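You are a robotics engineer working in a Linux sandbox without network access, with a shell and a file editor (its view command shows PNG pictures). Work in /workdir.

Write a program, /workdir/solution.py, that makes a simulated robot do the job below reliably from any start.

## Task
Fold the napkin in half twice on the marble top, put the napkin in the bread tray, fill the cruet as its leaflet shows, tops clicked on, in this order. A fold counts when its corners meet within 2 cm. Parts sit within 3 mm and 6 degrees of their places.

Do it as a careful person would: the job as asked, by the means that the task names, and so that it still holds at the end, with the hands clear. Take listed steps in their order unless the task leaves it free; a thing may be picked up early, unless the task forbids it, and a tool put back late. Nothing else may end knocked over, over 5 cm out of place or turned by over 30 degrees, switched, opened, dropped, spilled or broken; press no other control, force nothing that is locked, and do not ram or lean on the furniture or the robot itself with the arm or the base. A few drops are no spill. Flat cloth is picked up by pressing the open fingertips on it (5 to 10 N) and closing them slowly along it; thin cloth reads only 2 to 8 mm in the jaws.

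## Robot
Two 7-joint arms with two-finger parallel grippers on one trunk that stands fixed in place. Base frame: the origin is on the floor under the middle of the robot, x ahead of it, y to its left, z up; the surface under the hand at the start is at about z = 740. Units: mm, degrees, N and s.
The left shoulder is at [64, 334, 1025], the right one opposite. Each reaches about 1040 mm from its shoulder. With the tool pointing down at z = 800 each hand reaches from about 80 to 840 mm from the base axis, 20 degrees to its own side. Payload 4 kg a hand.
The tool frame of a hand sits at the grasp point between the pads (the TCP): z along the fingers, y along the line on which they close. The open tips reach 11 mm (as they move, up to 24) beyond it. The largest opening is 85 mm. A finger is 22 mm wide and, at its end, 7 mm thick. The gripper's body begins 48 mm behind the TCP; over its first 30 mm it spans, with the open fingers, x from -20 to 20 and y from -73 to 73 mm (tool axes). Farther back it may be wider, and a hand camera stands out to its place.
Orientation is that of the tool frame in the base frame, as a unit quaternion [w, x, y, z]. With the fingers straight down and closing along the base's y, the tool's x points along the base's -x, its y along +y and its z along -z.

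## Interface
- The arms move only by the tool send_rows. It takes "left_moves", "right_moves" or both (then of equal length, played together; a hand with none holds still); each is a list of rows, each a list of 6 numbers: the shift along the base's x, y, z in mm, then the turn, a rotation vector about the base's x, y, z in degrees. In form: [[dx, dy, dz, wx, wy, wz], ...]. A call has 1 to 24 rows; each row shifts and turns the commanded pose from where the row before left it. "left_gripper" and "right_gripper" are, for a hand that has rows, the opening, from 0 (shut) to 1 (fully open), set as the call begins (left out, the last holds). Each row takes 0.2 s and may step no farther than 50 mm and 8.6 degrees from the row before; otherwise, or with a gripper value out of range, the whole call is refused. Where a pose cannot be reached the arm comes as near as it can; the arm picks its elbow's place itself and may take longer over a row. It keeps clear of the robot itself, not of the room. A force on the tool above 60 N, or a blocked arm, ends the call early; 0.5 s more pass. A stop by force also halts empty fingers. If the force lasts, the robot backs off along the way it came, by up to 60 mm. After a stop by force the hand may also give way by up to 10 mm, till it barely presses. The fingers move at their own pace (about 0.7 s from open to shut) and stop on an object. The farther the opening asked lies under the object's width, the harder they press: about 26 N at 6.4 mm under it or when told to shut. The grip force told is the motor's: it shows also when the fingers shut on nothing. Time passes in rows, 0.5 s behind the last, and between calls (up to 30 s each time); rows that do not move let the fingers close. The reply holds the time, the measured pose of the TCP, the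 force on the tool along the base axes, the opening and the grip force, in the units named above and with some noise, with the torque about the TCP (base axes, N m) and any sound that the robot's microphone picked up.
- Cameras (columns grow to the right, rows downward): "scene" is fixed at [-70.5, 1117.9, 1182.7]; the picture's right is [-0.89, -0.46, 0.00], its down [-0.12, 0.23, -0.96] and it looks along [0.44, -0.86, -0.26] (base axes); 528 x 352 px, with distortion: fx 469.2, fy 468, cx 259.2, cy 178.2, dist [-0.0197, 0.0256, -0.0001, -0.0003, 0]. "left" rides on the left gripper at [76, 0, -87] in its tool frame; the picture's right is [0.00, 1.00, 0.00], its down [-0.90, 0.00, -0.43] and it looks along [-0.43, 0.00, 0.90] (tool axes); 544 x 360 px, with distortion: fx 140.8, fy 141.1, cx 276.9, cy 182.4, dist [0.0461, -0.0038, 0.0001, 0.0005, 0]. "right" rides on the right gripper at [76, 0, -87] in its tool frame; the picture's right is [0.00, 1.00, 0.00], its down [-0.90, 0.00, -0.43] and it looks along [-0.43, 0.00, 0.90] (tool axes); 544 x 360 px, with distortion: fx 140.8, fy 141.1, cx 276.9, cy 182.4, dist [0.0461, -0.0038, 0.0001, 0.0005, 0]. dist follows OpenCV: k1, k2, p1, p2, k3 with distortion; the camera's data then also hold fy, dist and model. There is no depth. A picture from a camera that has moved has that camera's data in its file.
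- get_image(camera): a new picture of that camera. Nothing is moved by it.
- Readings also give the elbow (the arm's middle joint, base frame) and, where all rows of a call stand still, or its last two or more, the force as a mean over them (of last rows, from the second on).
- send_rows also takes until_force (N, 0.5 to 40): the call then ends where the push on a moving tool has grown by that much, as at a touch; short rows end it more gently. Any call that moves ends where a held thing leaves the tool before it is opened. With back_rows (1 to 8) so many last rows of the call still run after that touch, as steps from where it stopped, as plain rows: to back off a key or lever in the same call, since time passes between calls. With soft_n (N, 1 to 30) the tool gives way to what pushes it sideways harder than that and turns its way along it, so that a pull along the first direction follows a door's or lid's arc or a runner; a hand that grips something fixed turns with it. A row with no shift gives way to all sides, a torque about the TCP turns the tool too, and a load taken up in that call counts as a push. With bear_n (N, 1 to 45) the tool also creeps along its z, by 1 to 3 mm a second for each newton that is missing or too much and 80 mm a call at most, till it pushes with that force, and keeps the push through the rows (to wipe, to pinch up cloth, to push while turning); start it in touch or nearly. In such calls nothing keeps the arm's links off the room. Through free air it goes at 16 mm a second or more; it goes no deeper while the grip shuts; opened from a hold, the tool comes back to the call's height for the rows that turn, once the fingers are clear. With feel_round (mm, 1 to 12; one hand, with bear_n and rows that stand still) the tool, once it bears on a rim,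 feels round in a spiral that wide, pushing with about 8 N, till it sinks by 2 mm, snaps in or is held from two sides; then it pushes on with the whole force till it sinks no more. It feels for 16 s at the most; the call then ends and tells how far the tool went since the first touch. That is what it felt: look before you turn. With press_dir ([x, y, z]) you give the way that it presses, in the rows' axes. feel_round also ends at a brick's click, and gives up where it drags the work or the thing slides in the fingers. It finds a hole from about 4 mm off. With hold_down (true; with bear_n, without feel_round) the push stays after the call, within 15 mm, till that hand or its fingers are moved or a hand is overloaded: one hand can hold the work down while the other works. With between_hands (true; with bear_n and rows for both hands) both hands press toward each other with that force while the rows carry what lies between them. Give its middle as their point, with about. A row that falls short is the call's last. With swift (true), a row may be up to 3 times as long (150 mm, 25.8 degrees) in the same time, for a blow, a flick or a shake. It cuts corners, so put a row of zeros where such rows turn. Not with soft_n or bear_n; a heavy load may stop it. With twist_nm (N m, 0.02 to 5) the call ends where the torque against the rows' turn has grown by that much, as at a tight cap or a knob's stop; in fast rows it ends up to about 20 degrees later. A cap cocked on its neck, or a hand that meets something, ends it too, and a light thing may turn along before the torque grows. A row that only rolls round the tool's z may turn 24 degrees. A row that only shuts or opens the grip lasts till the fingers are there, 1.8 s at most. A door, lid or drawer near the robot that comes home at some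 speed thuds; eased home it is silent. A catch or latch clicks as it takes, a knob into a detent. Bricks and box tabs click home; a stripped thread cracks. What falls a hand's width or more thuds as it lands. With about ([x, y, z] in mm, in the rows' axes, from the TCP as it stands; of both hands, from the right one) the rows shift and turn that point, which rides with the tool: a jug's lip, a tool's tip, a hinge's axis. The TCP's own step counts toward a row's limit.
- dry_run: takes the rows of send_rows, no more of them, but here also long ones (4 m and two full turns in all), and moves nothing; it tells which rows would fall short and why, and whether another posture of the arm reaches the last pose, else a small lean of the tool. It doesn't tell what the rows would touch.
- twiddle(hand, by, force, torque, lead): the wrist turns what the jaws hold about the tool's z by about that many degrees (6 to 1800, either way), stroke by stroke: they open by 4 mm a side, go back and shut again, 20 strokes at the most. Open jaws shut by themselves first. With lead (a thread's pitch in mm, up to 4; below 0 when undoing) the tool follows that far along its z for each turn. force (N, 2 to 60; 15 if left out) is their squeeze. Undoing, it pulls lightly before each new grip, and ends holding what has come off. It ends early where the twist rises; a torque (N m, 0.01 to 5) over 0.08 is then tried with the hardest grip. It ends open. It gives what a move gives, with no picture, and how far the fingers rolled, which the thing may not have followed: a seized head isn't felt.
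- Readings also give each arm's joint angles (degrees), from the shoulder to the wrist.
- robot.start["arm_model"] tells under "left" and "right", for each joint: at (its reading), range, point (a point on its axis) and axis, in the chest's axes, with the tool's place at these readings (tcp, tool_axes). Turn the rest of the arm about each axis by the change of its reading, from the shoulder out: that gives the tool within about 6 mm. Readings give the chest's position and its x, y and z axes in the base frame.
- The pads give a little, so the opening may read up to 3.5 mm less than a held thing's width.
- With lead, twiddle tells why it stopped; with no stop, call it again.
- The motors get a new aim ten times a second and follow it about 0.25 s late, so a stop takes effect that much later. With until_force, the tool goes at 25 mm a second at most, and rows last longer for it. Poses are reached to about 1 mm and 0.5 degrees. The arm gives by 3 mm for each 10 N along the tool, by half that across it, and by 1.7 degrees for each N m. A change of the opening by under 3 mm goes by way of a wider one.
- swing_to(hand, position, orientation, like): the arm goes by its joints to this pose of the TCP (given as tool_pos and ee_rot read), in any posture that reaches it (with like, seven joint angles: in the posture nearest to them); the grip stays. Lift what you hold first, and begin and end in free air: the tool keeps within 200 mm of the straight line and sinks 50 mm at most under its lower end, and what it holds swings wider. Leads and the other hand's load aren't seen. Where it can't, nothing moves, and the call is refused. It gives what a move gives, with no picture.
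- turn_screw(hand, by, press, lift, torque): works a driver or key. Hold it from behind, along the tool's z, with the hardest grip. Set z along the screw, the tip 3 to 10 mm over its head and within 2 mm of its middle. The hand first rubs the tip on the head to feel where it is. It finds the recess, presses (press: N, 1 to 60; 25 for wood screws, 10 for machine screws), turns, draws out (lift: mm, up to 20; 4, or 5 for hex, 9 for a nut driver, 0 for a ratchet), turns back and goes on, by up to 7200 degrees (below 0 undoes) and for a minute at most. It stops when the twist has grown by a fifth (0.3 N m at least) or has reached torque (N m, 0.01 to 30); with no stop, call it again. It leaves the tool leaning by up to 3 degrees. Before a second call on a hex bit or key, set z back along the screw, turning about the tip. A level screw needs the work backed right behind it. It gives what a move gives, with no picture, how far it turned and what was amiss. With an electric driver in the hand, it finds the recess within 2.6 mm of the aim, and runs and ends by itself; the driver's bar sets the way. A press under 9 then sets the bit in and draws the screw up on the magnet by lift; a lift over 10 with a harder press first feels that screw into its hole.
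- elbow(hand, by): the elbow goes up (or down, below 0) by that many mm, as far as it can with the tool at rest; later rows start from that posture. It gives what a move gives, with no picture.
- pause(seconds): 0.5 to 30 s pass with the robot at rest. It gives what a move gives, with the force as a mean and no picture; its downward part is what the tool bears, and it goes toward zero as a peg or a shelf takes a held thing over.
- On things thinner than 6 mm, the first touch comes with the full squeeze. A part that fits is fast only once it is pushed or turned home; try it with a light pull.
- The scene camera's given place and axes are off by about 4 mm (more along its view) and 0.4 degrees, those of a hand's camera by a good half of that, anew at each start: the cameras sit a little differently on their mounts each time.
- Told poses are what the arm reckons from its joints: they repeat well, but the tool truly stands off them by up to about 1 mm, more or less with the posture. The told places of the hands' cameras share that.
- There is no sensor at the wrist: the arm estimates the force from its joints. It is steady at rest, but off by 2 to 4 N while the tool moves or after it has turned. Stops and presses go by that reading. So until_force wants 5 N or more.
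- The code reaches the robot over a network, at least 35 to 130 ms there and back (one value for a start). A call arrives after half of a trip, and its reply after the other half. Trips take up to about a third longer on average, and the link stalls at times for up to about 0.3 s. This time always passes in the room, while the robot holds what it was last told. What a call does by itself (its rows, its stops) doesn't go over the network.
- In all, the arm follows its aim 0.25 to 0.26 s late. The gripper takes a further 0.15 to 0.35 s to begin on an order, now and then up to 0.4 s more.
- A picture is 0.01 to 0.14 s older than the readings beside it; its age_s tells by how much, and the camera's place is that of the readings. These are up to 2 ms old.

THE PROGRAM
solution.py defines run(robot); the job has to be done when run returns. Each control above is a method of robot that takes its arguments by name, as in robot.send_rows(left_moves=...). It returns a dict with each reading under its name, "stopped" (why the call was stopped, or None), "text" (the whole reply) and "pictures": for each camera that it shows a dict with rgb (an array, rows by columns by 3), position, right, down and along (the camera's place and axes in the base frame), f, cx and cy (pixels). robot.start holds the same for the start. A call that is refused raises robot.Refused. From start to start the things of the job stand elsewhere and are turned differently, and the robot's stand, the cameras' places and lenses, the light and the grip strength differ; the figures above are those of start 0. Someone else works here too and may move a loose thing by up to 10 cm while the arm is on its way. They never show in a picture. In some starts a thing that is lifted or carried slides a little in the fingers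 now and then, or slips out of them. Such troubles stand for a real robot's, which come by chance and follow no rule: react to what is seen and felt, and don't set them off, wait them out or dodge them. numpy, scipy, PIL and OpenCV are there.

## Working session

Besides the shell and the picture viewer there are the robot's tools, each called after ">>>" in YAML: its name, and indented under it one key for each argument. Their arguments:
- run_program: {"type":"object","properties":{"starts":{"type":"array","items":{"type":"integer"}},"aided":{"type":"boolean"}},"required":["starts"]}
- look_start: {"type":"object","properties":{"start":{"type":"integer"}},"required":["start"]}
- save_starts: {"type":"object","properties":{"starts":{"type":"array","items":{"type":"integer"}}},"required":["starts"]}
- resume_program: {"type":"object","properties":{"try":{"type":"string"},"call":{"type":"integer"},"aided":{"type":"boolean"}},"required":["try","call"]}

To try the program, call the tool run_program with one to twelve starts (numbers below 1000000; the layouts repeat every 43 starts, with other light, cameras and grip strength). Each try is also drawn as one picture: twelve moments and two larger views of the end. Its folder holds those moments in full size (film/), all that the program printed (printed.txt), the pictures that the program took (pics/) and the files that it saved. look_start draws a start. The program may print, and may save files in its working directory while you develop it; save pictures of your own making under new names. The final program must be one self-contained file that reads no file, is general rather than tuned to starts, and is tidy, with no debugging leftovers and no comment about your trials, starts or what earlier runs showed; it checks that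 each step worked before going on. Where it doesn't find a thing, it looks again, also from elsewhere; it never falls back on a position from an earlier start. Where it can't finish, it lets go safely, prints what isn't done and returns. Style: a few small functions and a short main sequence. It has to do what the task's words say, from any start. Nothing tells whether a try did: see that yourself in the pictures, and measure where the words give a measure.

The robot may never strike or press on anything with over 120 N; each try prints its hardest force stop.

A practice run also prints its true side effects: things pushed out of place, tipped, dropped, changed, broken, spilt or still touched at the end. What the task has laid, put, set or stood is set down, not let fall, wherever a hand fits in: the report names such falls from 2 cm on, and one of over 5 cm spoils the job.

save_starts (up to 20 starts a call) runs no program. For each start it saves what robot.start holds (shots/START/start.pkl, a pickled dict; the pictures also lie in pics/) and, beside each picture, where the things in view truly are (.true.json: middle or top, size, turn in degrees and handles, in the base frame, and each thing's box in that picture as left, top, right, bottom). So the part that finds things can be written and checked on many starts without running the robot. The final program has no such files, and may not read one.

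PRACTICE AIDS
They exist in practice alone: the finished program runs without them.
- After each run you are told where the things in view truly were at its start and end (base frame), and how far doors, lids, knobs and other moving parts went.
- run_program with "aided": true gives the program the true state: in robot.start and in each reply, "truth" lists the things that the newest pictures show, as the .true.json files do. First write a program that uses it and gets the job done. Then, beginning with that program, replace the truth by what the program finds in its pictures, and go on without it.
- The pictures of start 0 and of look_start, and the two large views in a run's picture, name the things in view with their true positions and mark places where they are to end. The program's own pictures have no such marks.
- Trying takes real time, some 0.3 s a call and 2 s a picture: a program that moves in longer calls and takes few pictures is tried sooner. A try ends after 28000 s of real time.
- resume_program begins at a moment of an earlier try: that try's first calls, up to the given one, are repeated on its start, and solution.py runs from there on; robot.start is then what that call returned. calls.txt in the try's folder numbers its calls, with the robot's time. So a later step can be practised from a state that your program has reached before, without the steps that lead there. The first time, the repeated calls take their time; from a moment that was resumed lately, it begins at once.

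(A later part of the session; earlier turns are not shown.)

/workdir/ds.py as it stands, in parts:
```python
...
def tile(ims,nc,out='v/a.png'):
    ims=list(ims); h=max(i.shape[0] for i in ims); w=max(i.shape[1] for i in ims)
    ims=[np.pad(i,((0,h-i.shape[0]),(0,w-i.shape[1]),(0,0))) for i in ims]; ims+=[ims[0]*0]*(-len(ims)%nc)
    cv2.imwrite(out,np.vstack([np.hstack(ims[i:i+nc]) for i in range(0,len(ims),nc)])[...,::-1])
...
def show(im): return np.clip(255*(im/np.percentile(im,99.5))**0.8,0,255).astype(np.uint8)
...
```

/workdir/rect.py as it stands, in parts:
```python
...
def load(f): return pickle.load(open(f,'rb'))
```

```bash
cd /workdir && for s in 2 12 9; do stat -c '%y' runs/025_start$s/p001.pkl runs/025_start$s/log.txt | cut -c12-19 | tr '\n' ' '; echo; done; for s in 2 7 9 8 10 11 15 19 21; do echo "== $s $(cat runs/025_start$s/printed.txt | tail -1)"; grep -E "FIT|PRESS|survey" runs/025_start$s/log.txt | sed 's/p[0-9]* FIT //; s/ True/ T/; s/p[0-9]* survey/sv/' | tr -d "'" | cut -c1-90 | tr '\n' ';' | cut -c1-900; echo; done
```

```text
01:41:40 02:08:21 
01:42:19 01:47:26 
01:42:29 02:18:36 
== 2 
 50 sv [2.1, 1.4, 1.1, 1.8, 1.0, 1.8, 2.5, 1.6] stand 1.5;101 sv [2.1, 2.7, 2.5, 1.8, 1.0, 1.8, 2.5, 1.6] stand 1.5;258 sv [2.1, 1.4, 2.5, 1.8, 1.0, 1.8, 2.5, 1.6] stand 1.5;295 cheese pot T;328 chilli pot T;359 salt shaker T;389 oil bottle T;428 cheese pot lid T;471 chilli pot lid T;520 shaker top T;574 p67 PRESS T [836.0, 853.0] 0;574 bottle cap T;

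== 7 
 50 sv [0.7, 0.7, 0.0, 2.1, 1.1, 2.0, 1.0, 0.7] stand 0.7;202 sv [0.7, 0.7, 0.0, 2.1, 1.1, 2.0, 1.0, 0.7] stand 0.7;237 cheese pot T;248 chilli pot False;259 sv [1.8, 0.0, 2.1, 1.1, 2.0, 1.0, 0.7] stand 0.7;295 chilli pot T;326 salt shaker T;356 oil bottle T;391 cheese pot lid T;427 chilli pot lid T;475 shaker top T;506 bottle cap T;

== 9 
 51 sv [0.7, 1.8, 1.1, 2.0, 2.5, 2.5, 1.5, 3.6] stand 2.2;218 sv [2.1, 1.8, 1.1, 2.0, 2.2, 2.5, 3.0, 3.5] stand 2.2;256 cheese pot T;288 chilli pot T;319 salt shaker T;349 oil bottle T;389 cheese pot lid T;428 chilli pot lid T;465 shaker top T;524 bottle cap False;535 sv [3.5] stand 0.0;597 bottle cap False;607 sv [3.0] stand 0.0;669 bottle cap False;679 sv [3.5] stand 0.0;742 bottle cap False;752 sv [2.1] stand 0.0;799 bottle cap T;

== 8 
 50 sv [1.1, 0.5, 0.0, 0.5, 0.5, 1.4, 1.1, 1.1] stand 0.7;208 sv [0.7, 2.5, 1.5, 2.0, 1.0, 1.4, 0.7, 1.1] stand 0.7;244 cheese pot T;253 chilli pot False;264 sv [0.5, 0.0, 0.5, 1.8, 1.4, 1.4, 0.7] stand 1.6;278 chilli pot False;288 sv [1.6, 0.0, 0.5, 0.5, 1.4, 0.7, 1.1] stand 1.6;302 chilli pot False;312 sv [1.6, 1.5, 2.0, 1.0, 1.4, 0.7, 2.1] stand 1.6;326 chilli pot False;336 sv [2.5, 0.0, 2.0, 1.0, 1.1, 0.7, 2.1] stand 1.6;350 chilli pot False;360 sv [2.5, 0.0, 0.5, 1.0, 1.4, 0.7, 2.2] stand 1.6;374 chilli pot False;384 sv [1.6, 1.5, 2.5, 1.0, 1.1, 1.4, 1.1] stand 1.6;

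== 10 
 53 sv [0.0, 1.1, 1.1, 2.1, 2.5, 1.5, 0.5, 1.0] stand 1.6;193 sv [0.0, 0.7, 0.7, 2.1, 2.5, 1.5, 0.5, 1.0] stand 1.6;227 cheese pot T;237 chilli pot False;248 sv [1.1, 0.7, 2.1, 2.5, 1.5, 0.5, 1.0] stand 1.6;284 chilli pot T;314 salt shaker T;341 oil bottle T;376 cheese pot lid T;385 chilli pot lid False;398 sv [1.5, 1.6, 0.5] stand 1.6;410 chilli pot lid False;422 sv [2.1, 0.5, 1.0] stand 1.6;434 chilli pot lid False;446 sv [1.5, 1.6, 1.0] stand 1.6;458 chilli pot lid False;470 sv [1.5, 1.6, 0.5] stand 1.6;483 chilli pot lid False;495 sv [1.5, 1.6, 1.6] stand 1.6;507 chilli pot lid False;520 sv [1.5, 1.6, 0.5] stand 1.6;

== 11 
 52 sv [1.0, 1.0, 0.7, 0.7, 1.1, 3.0, 1.8, 0.7] stand 1.5;210 sv [1.0, 1.0, 0.7, 0.7, 0.7, 1.6, 1.8, 0.7] stand 1.5;246 cheese pot T;278 chilli pot T;309 salt shaker T;337 oil bottle T;376 cheese pot lid T;414 chilli pot lid T;463 shaker top T;509 bottle cap T;

== 15 
 52 sv [0.5, 0.7, 1.1, 1.5, 2.0, 1.6, 0.7, 1.8] stand 1.0;103 sv [0.5, 0.7, 1.0, 2.1, 2.0, 1.6, 0.7, 1.6] stand 1.0;254 sv [0.5, 0.7, 1.0, 2.1, 2.0, 1.6, 0.7, 1.6] stand 1.0;288 cheese pot T;320 chilli pot T;351 salt shaker T;381 oil bottle T;433 cheese pot lid T;472 chilli pot lid T;510 shaker top T;572 bottle cap False;581 sv [2.1] stand 1.4;644 bottle cap False;653 sv [1.8] stand 1.4;689 bottle cap T;

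== 19 
 50 sv [2.5, 1.5, 1.4, 1.8, 1.1, 1.6, 2.5, 1.8] stand 2.0;106 sv [2.5, 1.5, 1.4, 1.8, 1.1, 1.6, 1.6, 1.8] stand 2.0;270 sv [2.5, 1.5, 1.1, 1.8, 1.1, 1.6, 1.6, 1.8] stand 2.0;283 cheese pot False;297 sv [2.5, 1.5, 1.4, 1.8, 1.1, 1.6, 1.6, 1.8] stand 2.0;311 cheese pot False;323 sv [2.0, 0.0, 1.1, 1.0, 1.1, 1.6, 2.0, 1.8] stand 2.0;337 cheese pot False;348 sv [1.6, 0.0, 1.4, 1.0, 1.1, 1.6, 2.0, 1.8] stand 0.0;362 cheese pot False;373 sv [0.5, 0.0, 1.4, 1.0, 1.1, 1.6, 2.5, 1.8] stand 0.0;386 cheese pot False;397 sv [1.6, 1.5, 1.4, 1.0, 1.1, 1.6, 2.5, 3.2] stand 0.0;411 cheese pot False;422 sv [0.5, 1.5, 1.1, 1.0, 1.1, 1.6, 2.5, 3.2] stand 0.0;

== 21 
 50 sv [1.0, 0.7, 0.7, 0.5, 1.0, 1.0, 0.7, 1.8] stand 1.0;203 sv [1.0, 0.7, 0.7, 0.5, 1.0, 1.0, 0.7, 1.8] stand 1.0;239 cheese pot T;272 chilli pot T;302 salt shaker T;331 oil bottle T;372 cheese pot lid T;415 chilli pot lid T;455 shaker top T;491 bottle cap T;
```

```bash
cd /workdir && python3 - <<'E'
from ds import *
ims=[]
for s,n in ((12,20),(5,20),(25,20),(11,14),(11,17),(11,18)):
    v=pickle.load(open(f'runs/025_start{s}/p{n:03d}.pkl','rb'))[0]; ims.append(show(v['rgb']))
tile(ims,3)
E
```

```text
(no output)
```

View /workdir/v/a.png

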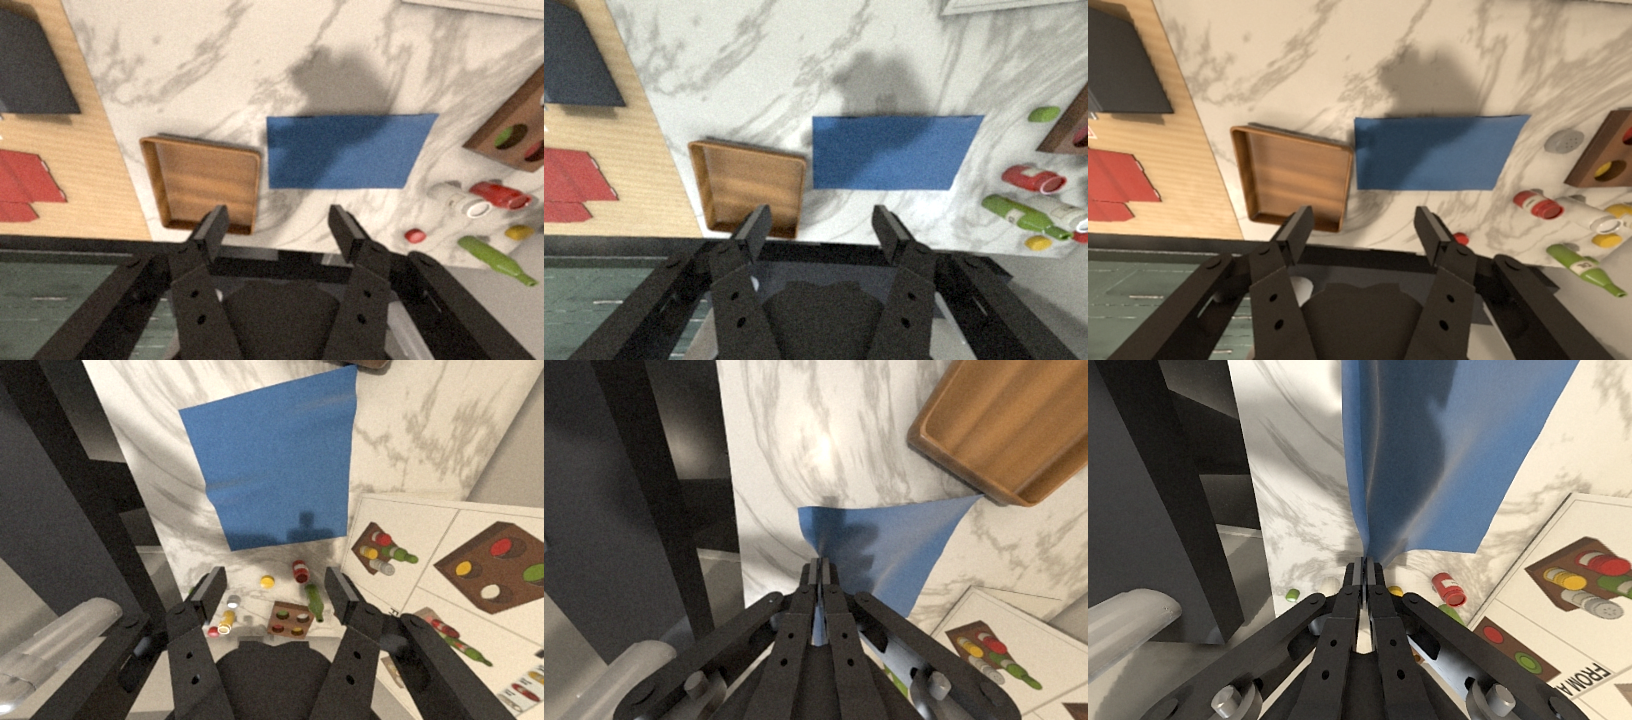

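```bash
cd /workdir; cat dev/core.py
```

```text
"""Fold the napkin twice, lay it in the bread tray, fill the cruet and click its tops on.

Lengths are in mm and angles in degrees, in the base frame. A pose is (x, y, z, yaw, lean):
the tool points down, is turned by yaw and leans about the line on which its fingers close.
"""
from collections import namedtuple
from functools import lru_cache

import cv2
import numpy as np
from scipy.optimize import least_squares
from scipy.spatial.transform import Rotation

TABLE, TRAVEL = 740.0, 935.0
UP = np.array([0.0, 0.0, 1.0])
BOTH = ("left", "right")
SHOULDER = {"left": np.array([64, 334, 1025]), "right": np.array([64, -334, 1025])}
HOME = {"left": (450, 300, 1000, -90, 0), "right": (450, -300, 1000, -90, 0)}
HOME_JOINTS = {"left": [4, 14, 0, 99, 0, 67, -94], "right": [4, 14, 0, 99, 0, 67, 86]}
ARM_REACH, HAND_LENGTH = 722, 309


class GiveUp(Exception):
    """A step can't be done."""


# ---------------------------------------------------------------- motion

def heading(angle):
    """The level unit vector at this angle from the x axis."""
    return np.array([np.cos(np.radians(angle)), np.sin(np.radians(angle))])


def bearing(vector):
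    return np.degrees(np.arctan2(vector[1], vector[0]))


def distance(a, b):
    """The level distance between points."""
    return np.linalg.norm(np.asarray(a)[..., :2] - np.asarray(b)[..., :2], axis=-1)


def orientation(pose):
    return Rotation.from_euler("ZY", [pose[3], pose[4] + 180], degrees=True)


def tip_length(gap):
    """How far the fingertips reach beyond the TCP at this opening."""
    return 24 - 13 * (max(gap - 10, 0) / 75) ** 2


def spare_reach(hand, pose):
    wrist = pose[:3] - orientation(pose).apply(HAND_LENGTH * UP)
    return ARM_REACH - np.linalg.norm(wrist - SHOULDER[hand])


def within_reach(hand, pose):
    """The pose, drawn back along x as far as the arm needs."""
    pose = np.array(pose, float)
    while spare_reach(hand, pose) < 10 and pose[0] > 300:
        pose[0] -= 5
    return pose


class Rig:
    """The robot, with the pose that each hand was last told and its latest readings."""

    def __init__(self, robot):
        self.robot, self.state = robot, robot.start
        self.aim, self.turn = {}, {}
        self.camera_error = {hand: np.zeros(6) for hand in BOTH}
        self.snaps = 0

    def call(self, control, **arguments):
        self.state = getattr(self.robot, control)(**arguments)
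        self.snaps += any(line.startswith("heard") and "snap" in line for line in self.state["text"].splitlines())
        return self.state

    def position(self, hand):
        return np.array(self.state[hand + "_tool_pos"], float)

    def rotation(self, hand):
        return Rotation.from_quat(np.roll(self.state[hand + "_ee_rot"], -1))

    def gap(self, hand):
        return self.state[hand + "_finger_gap"]

    def sync(self, hand):
        """Take the measured pose as the aim, its yaw counted as the wrist's range has it."""
        self.turn[hand] = self.rotation(hand)
        axes = self.turn[hand].as_matrix()
        middle = bearing(self.position(hand) - SHOULDER[hand]) - 180
        yaw = (bearing(axes[:, 1]) - 90 - middle + 180) % 360 - 180 + middle
        self.aim[hand] = np.r_[self.position(hand), yaw, np.degrees(np.arcsin(axes[2, 0]))]

    def swing_home(self, hand):
        """Bring the arm to its home pose with the elbow up, clear of the wall."""
        self.call("swing_to", hand=hand, position=list(HOME[hand][:3]), like=HOME_JOINTS[hand],
                  orientation=np.roll(orientation(HOME[hand]).as_quat(), 1).tolist())
        self.sync(hand)

    def follow(self, paths, gap=None, **options):
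        """Take each hand through its poses, one a row. Returns why it stopped, or None."""
        for hand, poses in paths.items():
            rows = options[hand + "_moves"] = []
            for pose in poses:
                turn = (orientation(pose) * self.turn[hand].inv()).as_rotvec(degrees=True)
                rows.append(np.r_[pose[:3] - self.aim[hand][:3], turn].tolist())
                self.aim[hand], self.turn[hand] = np.array(pose, float), orientation(pose)
            if gap is not None:
                options[hand + "_gripper"] = float(np.clip(gap / 85, 0, 1))
        stopped = self.call("send_rows", **options)["stopped"]
        for hand in paths:
            if stopped or "bear_n" in options or distance(self.position(hand), self.aim[hand]) > 6:
                self.sync(hand)
        return stopped

    def move(self, goals, step=40, rows=1, **options):
        """Take each hand straight to its goal; what a goal leaves out stays as it is."""
        for _ in range(5):
            ways = {hand: np.r_[goal, self.aim[hand][len(goal):]] - self.aim[hand] for hand, goal in goals.items()}
            count = max(rows, *(int(max(np.linalg.norm(way[:3]) / step, np.linalg.norm(way[3:]) / 7)) + 1
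                                for way in ways.values()))
            share = np.arange(1, count + 1)[:24, None] / count
            stopped = self.follow({hand: self.aim[hand] + share * way for hand, way in ways.items()}, **options)
            if stopped or count <= 24:
                break
        return stopped

    def go(self, hand, goal, **options):
        return self.move({hand: goal}, **options)

    def shift(self, hands, by=(0, 0), rise=0, **options):
        return self.move({hand: self.aim[hand][:3] + np.r_[by, rise] for hand in hands}, **options)

    def level(self, hands, z, **options):
        return self.move({hand: np.r_[self.aim[hand][:2], z] for hand in hands}, **options)

    def picture(self, hand):
        view = dict(self.robot.get_image(camera=hand)["pictures"][hand])
        view["axes"] = np.array([view["right"], view["down"], view["along"]], float)
        view["tool"], view["gap"] = (self.position(hand), self.rotation(hand)), self.gap(hand)
        return prepare(corrected(view, self.camera_error[hand]))
```

```bash
cd /workdir; cat dev/see.py
```

```text
# ---------------------------------------------------------------- pictures

def corrected(view, error):
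    """The view with its camera shifted and turned by this error, given in the tool's axes."""
    shift, turn = view["tool"][1].apply(np.reshape(error, (2, 3)))
    return dict(view, position=view["position"] + shift,
                axes=Rotation.from_rotvec(turn, degrees=True).apply(view["axes"]))


def project(view, points):
    """Where these points lie in the picture, in pixels."""
    x, y, z = np.moveaxis((points - view["position"]) @ view["axes"].T, -1, 0)
    x, y = x / np.maximum(z, 1), y / np.maximum(z, 1)
    k1, k2, p1, p2, k3 = view["dist"]
    r = np.minimum(x * x + y * y, 6)
    gain = 1 + r * (k1 + r * (k2 + r * k3))
    return np.stack([view["cx"] + view["f"] * (x * gain + 2 * p1 * x * y + p2 * (r + 2 * x * x)),
                     view["cy"] + view["fy"] * (y * gain + 2 * p2 * x * y + p1 * (r + 2 * y * y))], -1)


def hand_boxes(gap):
    """The hand as boxes in the tool frame, by their spans along x, y and z; the first five can hide things."""
    half, tip = gap / 2, tip_length(gap)
    boxes = [((-11, 11), (side * half, side * (half + 9)), (tip - 42, tip)) for side in (-1, 1)]
    boxes += [((-19, 19), (side * half, side * (half / 1.5 + 45)), (-90, tip - 40)) for side in (-1, 1)]
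    return boxes + [((-20, 20), (-45, 45), (-90, -48)), ((-38, 38), (-38, 38), (-140, -85)),
                    ((-58, -36), (-25, 25), (-125, -80)), ((38, 98), (-16, 16), (-140, -80)),
                    ((-45, 75), (-45, 45), (-175, -140)), ((-45, 45), (-45, 45), (-360, -175))]


def box_points(box, step):
    sides = [np.linspace(a, b, int(abs(b - a) / step) + 2) for a, b in box]
    return np.stack(np.meshgrid(*sides), -1).reshape(-1, 3)


def prepare(view):
    """Add a mask of what the hand leaves free, and tones: log brightness, redness and blueness, white being zero."""
    free = np.pad(np.ones(np.array(view["rgb"].shape[:2]) - 4, "f4"), 2)
    position, rotation = view["tool"]
    for box in hand_boxes(view["gap"])[:5]:
        outline = project(view, position + rotation.apply(box_points(box, 30)))
        cv2.fillConvexPoly(free, cv2.convexHull(outline.astype("i4")), 0)
    log = np.log(view["rgb"].astype("f4") + 6)
    tone = np.dstack([log.mean(-1), log[..., 0] - log[..., 1], log[..., 2] - log[..., 1]])
    white = (tone[..., 0] >= np.percentile(tone[..., 0], 60)) & (np.abs(tone[..., 1:]).max(-1) < 0.35)
    return dict(view, tone=tone - np.median(tone[white], axis=0), free=cv2.erode(free, np.ones((3, 3))))


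def grid(centre, reach, z, step):
    """A level grid of points, indexed [x, y]."""
    sides = [c + step * np.arange(-int(r / step), int(r / step) + 1) for c, r in zip(centre, np.broadcast_to(reach, 2))]
    return np.stack(np.meshgrid(*sides, [z], indexing="ij"), -1)[:, :, 0]


def overlay(views, points, feature, *arguments):
    """A feature of the tones on a level grid, averaged over the views; near views count most."""
    layers, weights = [], []
    for view in views:
        pixels = project(view, points).astype("f4")
        layers.append(feature(cv2.remap(view["tone"], pixels, None, cv2.INTER_CUBIC), *arguments))
        far = np.linalg.norm(points - view["position"], axis=-1) / 260
        weights.append(cv2.remap(view["free"], pixels, None, cv2.INTER_NEAREST) / (1 + far ** 6))
    return sum(layer * weight for layer, weight in zip(layers, weights)) / (sum(weights) + 1e-3)


def slope(layer, step):
    along_x, along_y = np.gradient(cv2.GaussianBlur(layer, (0, 0), 0.5 / step), step, axis=(0, 1))
    return along_x + 1j * along_y


def edges(tone, step):
    """The direction across each edge as a doubled angle; faint edges count less."""
    slopes = slope(tone * np.float32([1, 0.6, 0.6]), step)
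    return (slopes ** 2).sum(-1) / ((abs(slopes) ** 2).sum(-1) + 0.06 ** 2)


def brightening(tone, step):
    """The direction in which the red channel gets brighter."""
    slopes = slope(tone @ np.float32([1, 2 / 3, -1 / 3]), step)
    return slopes / np.hypot(abs(slopes), 0.06)


def shine(tone, step):
    """How far the brightest spot nearby stands out, from 0 to 1."""
    near = (int(24 / step),) * 2
    return np.clip(2 * (cv2.dilate(tone[..., 0], np.ones(near)) - cv2.blur(tone[..., 0], near)), 0, 1)


def likeness(tone, hue):
    """How well the tones match a hue, from 0 to 1."""
    colour = tone[..., 1] + 1j * tone[..., 2]
    vivid = np.clip(abs(colour) / 0.12 - 0.8, 0, 1)
    if hue is GREY:
        return 1 - vivid
    return vivid * np.exp(-(np.angle(colour * np.exp(-1j * np.radians(hue)), deg=True) / 18) ** 4)


def correlate(layer, kernel):
    """The mean agreement of a layer with a kernel laid on each of its cells."""
    kernel = kernel / abs(kernel).sum()
    return sum(cv2.filter2D(part(layer).astype("f4"), -1, part(kernel).astype("f4"), borderType=cv2.BORDER_CONSTANT)
               for part in (np.real, np.imag))


def cells(reach, step):
    """The cells of a kernel, as complex numbers."""
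    return grid((0, 0), reach, 0, step) @ [1, 1j, 0]


def ring(at, radius, blur, winding):
    return np.exp(-((abs(at) - radius) / blur) ** 2 + 1j * winding * np.angle(at))


def best_cell(points, scores):
    return points[np.unravel_index(np.argmax(scores), scores.shape)][:2], float(scores.max())


def calibrate(views, sightings, known=None):
    """A camera's error: the one with which landmarks sighted in these views agree, or lie at their known places."""
    def misses(error):
        spots = []
        for view, points in zip(views, sightings):
            true = corrected(view, error)
            rays = (points - view["position"]) @ view["axes"].T @ true["axes"]
            spots.append(true["position"][:2] + rays[:, :2] * (points[:, 2:] - true["position"][2]) / rays[:, 2:])
        spots = np.ma.masked_invalid(spots)
        apart = (spots - spots.mean(0)) / 0.3 if known is None else spots - known
        return np.r_[apart.filled(0).ravel(), error / [2.5, 2.5, 4, 0.25, 0.25, 0.25]]
    return least_squares(misses, np.zeros(6), loss="soft_l1", f_scale=2).x


# ---------------------------------------------------------------- finding things

RED, BROWN, ORANGE, YELLOW, GREEN, GREY = -8, -35, -50, -77, -107, None
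WALL_TO_EDGE, LEAFLET_FOOT = 957, 460
STAND_SIDE, STAND_TOP, WELL_FLOOR, TRAY_SIDE, TRAY_TOP = 132, 762, 746, 198, 775

# Height and radius are those of the ring that shows a part from above. Grip is the height of the fingertips on it,
# seat that of its foot over the floor of its well.
Part = namedtuple("Part", "name hue well width height radius grip seat")
VESSELS = [Part("cheese pot", YELLOW, 0, 40, 54, 14, 20, 0), Part("chilli pot", RED, 1, 40, 54, 14, 20, 0),
           Part("salt shaker", GREY, 2, 40, 70, 14, 30, 0), Part("oil bottle", GREEN, 3, 40, 102, 5.2, 40, 0)]
TOPS = [Part("cheese pot lid", YELLOW, 0, 41, 13, 20, 1.5, 46), Part("chilli pot lid", RED, 1, 41, 13, 20, 1.5, 46),
        Part("shaker top", GREY, 2, 41, 15.3, 19, 1.5, 62), Part("bottle cap", GREEN, 3, 24, 16, 11.7, 1.5, 90)]
WELL = Part("well", BROWN, None, 42, 14.7, 21, None, 0)
WELLS = np.array([-33 - 33j, -33 + 33j, 33 - 33j, 33 + 33j])  # about the stand's middle, as on the leaflet
SURE = 0.22


def find_marble(view):
    """The x of the marble's front edge, and the y of the wall, reckoned from its left edge, where the wood begins."""
    points = grid((350, 150), (250, 250), TABLE, 2.5)
    brightness = overlay([view], points, lambda tone: tone[..., 0])
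    front = points[2 + np.argmax(np.median(brightness[4:] - brightness[:-4], axis=1)), 0, 0]
    points = grid((front + 280, 400), (260, 140), TABLE, 2.5)
    warmth = overlay([view], points, lambda tone: tone[..., 1] - tone[..., 2])
    return front, points[0, 2 + np.argmax(np.median(warmth[:, 4:] - warmth[:, :-4], axis=0)), 1] - WALL_TO_EDGE


def find_square(views, centre, reach, z, side, hue, wells=()):
    """The middle, score and turn (under 90 degrees) of a coloured square with round wells."""
    points = grid(centre, np.add(reach, side * 0.7), z, 2)
    lines, colour, found = overlay(views, points, edges, 2), overlay(views, points, likeness, hue), []
    for turn in range(0, 90, 2):
        spin = complex(*heading(turn))
        at = cells(side * 0.75, 2) / spin
        out = np.maximum(abs(at.real), abs(at.imag)) - side / 2
        outline, face = np.exp(-(out / 2.5) ** 2) * np.sign(abs(at.real) - abs(at.imag)) + 0j, out < 0
        for well in wells:
            outline += ring(at - well, WELL.radius, 2.5, 2)
            face &= abs(at - well) > WELL.radius
        scores = np.maximum(correlate(lines, outline * spin ** 2), 0) * correlate(colour, 1.0 * face)
        found.append((*best_cell(points, scores), turn))
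    return max(found, key=lambda square: square[1])


def find_wells(views, centre, reach):
    """The middles of the stand's wells at their floors, told apart by their colours, or None."""
    middle, score, turn = find_square(views, centre, reach, STAND_TOP, STAND_SIDE, BROWN, WELLS)
    ways = [WELLS * complex(*heading(turn + quarter)) + complex(*middle) for quarter in range(0, 360, 90)]
    ways = [np.c_[wells.real, wells.imag, [WELL_FLOOR] * 4] for wells in ways]

    def agreement(wells):
        return sum(overlay(views, grid(well, 8, WELL_FLOOR, 2), likeness, vessel.hue).mean()
                   for vessel, well in zip(VESSELS, wells))
    return max(ways, key=agreement) if score > SURE / 2 else None


def match(views, part, foot, reach, step):
    """A grid round a foot point, and how well the part's top shows over each of its cells."""
    points = grid(foot, np.add(reach, 30), foot[2] + part.height, step)
    at, blur = cells(28, step), 0.8 + step / 2
    kernel = ring(at, part.radius, blur, 2)
    if part in TOPS and len(views) == 1:  # on the camera's side the outline is that of the foot
        to_camera = views[0]["position"] - foot
        aside, sunk = complex(*to_camera[:2]), part.height / to_camera[2]
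        below = ring(at - aside * sunk, part.width / 2 * (1 - sunk), blur, 2)
        kernel = kernel + below * ((at * aside.conjugate()).real > 0)
    scores = correlate(overlay(views, points, edges, step), kernel)
    if part in VESSELS:  # from the shade inside the mouth it gets brighter on the lip, and darker beyond
        kernel = ring(at, part.radius, blur, 1) - 0.6 * (part.radius > 10) * ring(at, part.radius + 3.4, blur, 1)
        scores = 0.35 * scores + 0.65 * correlate(overlay(views, points, brightening, step), kernel)
    if part is not WELL:
        colour = correlate(overlay(views, points, likeness, part.hue), 1.0 * (abs(at) < max(part.radius, 9)))
        scores *= np.clip(1.5 * colour, 0, 1)
    if part in TOPS and part.hue is GREY:
        scores *= overlay(views, points, shine, step)
    inner = (slice(int(30 / step), -int(30 / step)),) * 2
    return points[inner], scores[inner]


def blot_out(views, part, foot):
    """Take a part that is known out of the views, so that it isn't taken for another."""
    rim = np.c_[heading(np.arange(0, 360, 30)).T * (part.width / 2 - 2), np.zeros(12)] + foot
    for view in views:
        outline = project(view, np.r_[rim, rim + part.height * UP])
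        cv2.fillConvexPoly(view["free"], cv2.convexHull(outline.astype("i4")), 0)


def pinpoint(view, part, foot, reach=8):
    """The exact foot point of a part that stands about here, or None."""
    points, scores = match([view], part, foot, reach, 0.4)
    weights = np.maximum(scores - 0.93 * scores.max(), 0)
    return np.r_[np.average(points[..., :2], (0, 1), weights), foot[2]] if scores.max() > SURE else None


def find_cloth(views, z=TABLE + 2):
    """The level cells that the napkin covers."""
    points = grid((580, 110), (380, 420), z, 1.5)
    blue = overlay(views, points, lambda tone: tone[..., 2] - tone[..., 1]) > 0.42
    count, labels, sizes, _ = cv2.connectedComponentsWithStats(cv2.morphologyEx(
        blue.astype("u1"), cv2.MORPH_OPEN, np.ones((3, 3))))
    if count < 2 or sizes[1:, cv2.CC_STAT_AREA].max() < 1000:
        raise GiveUp("the napkin is not in sight")
    return points[labels == 1 + np.argmax(sizes[1:, cv2.CC_STAT_AREA])][:, :2]


def corner(cloth, angle):
    """Where the edges that face this way and a quarter turn further meet."""
    sides = np.array([heading(angle), heading(angle + 90)])
    near = distance(cloth, cloth[np.argmax(cloth @ sides.sum(0))]) < 45
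    return (cloth[near] @ sides.T).max(0) @ sides


def outline(cloth, angle=0):
    """The napkin's corners (far left, near left, near right, far right) and its turn, which is near this angle."""
    turn = cv2.minAreaRect(cloth.astype("f4"))[2]
    turn = angle + (turn - angle + 45) % 90 - 45
    corners = np.array([corner(cloth, turn + quarter) for quarter in range(0, 360, 90)])
    ahead, left = [1, -1, -1, 1] @ corners, [1, 1, -1, -1] @ corners
    return corners, bearing(ahead + [left[1], -left[0]])
```

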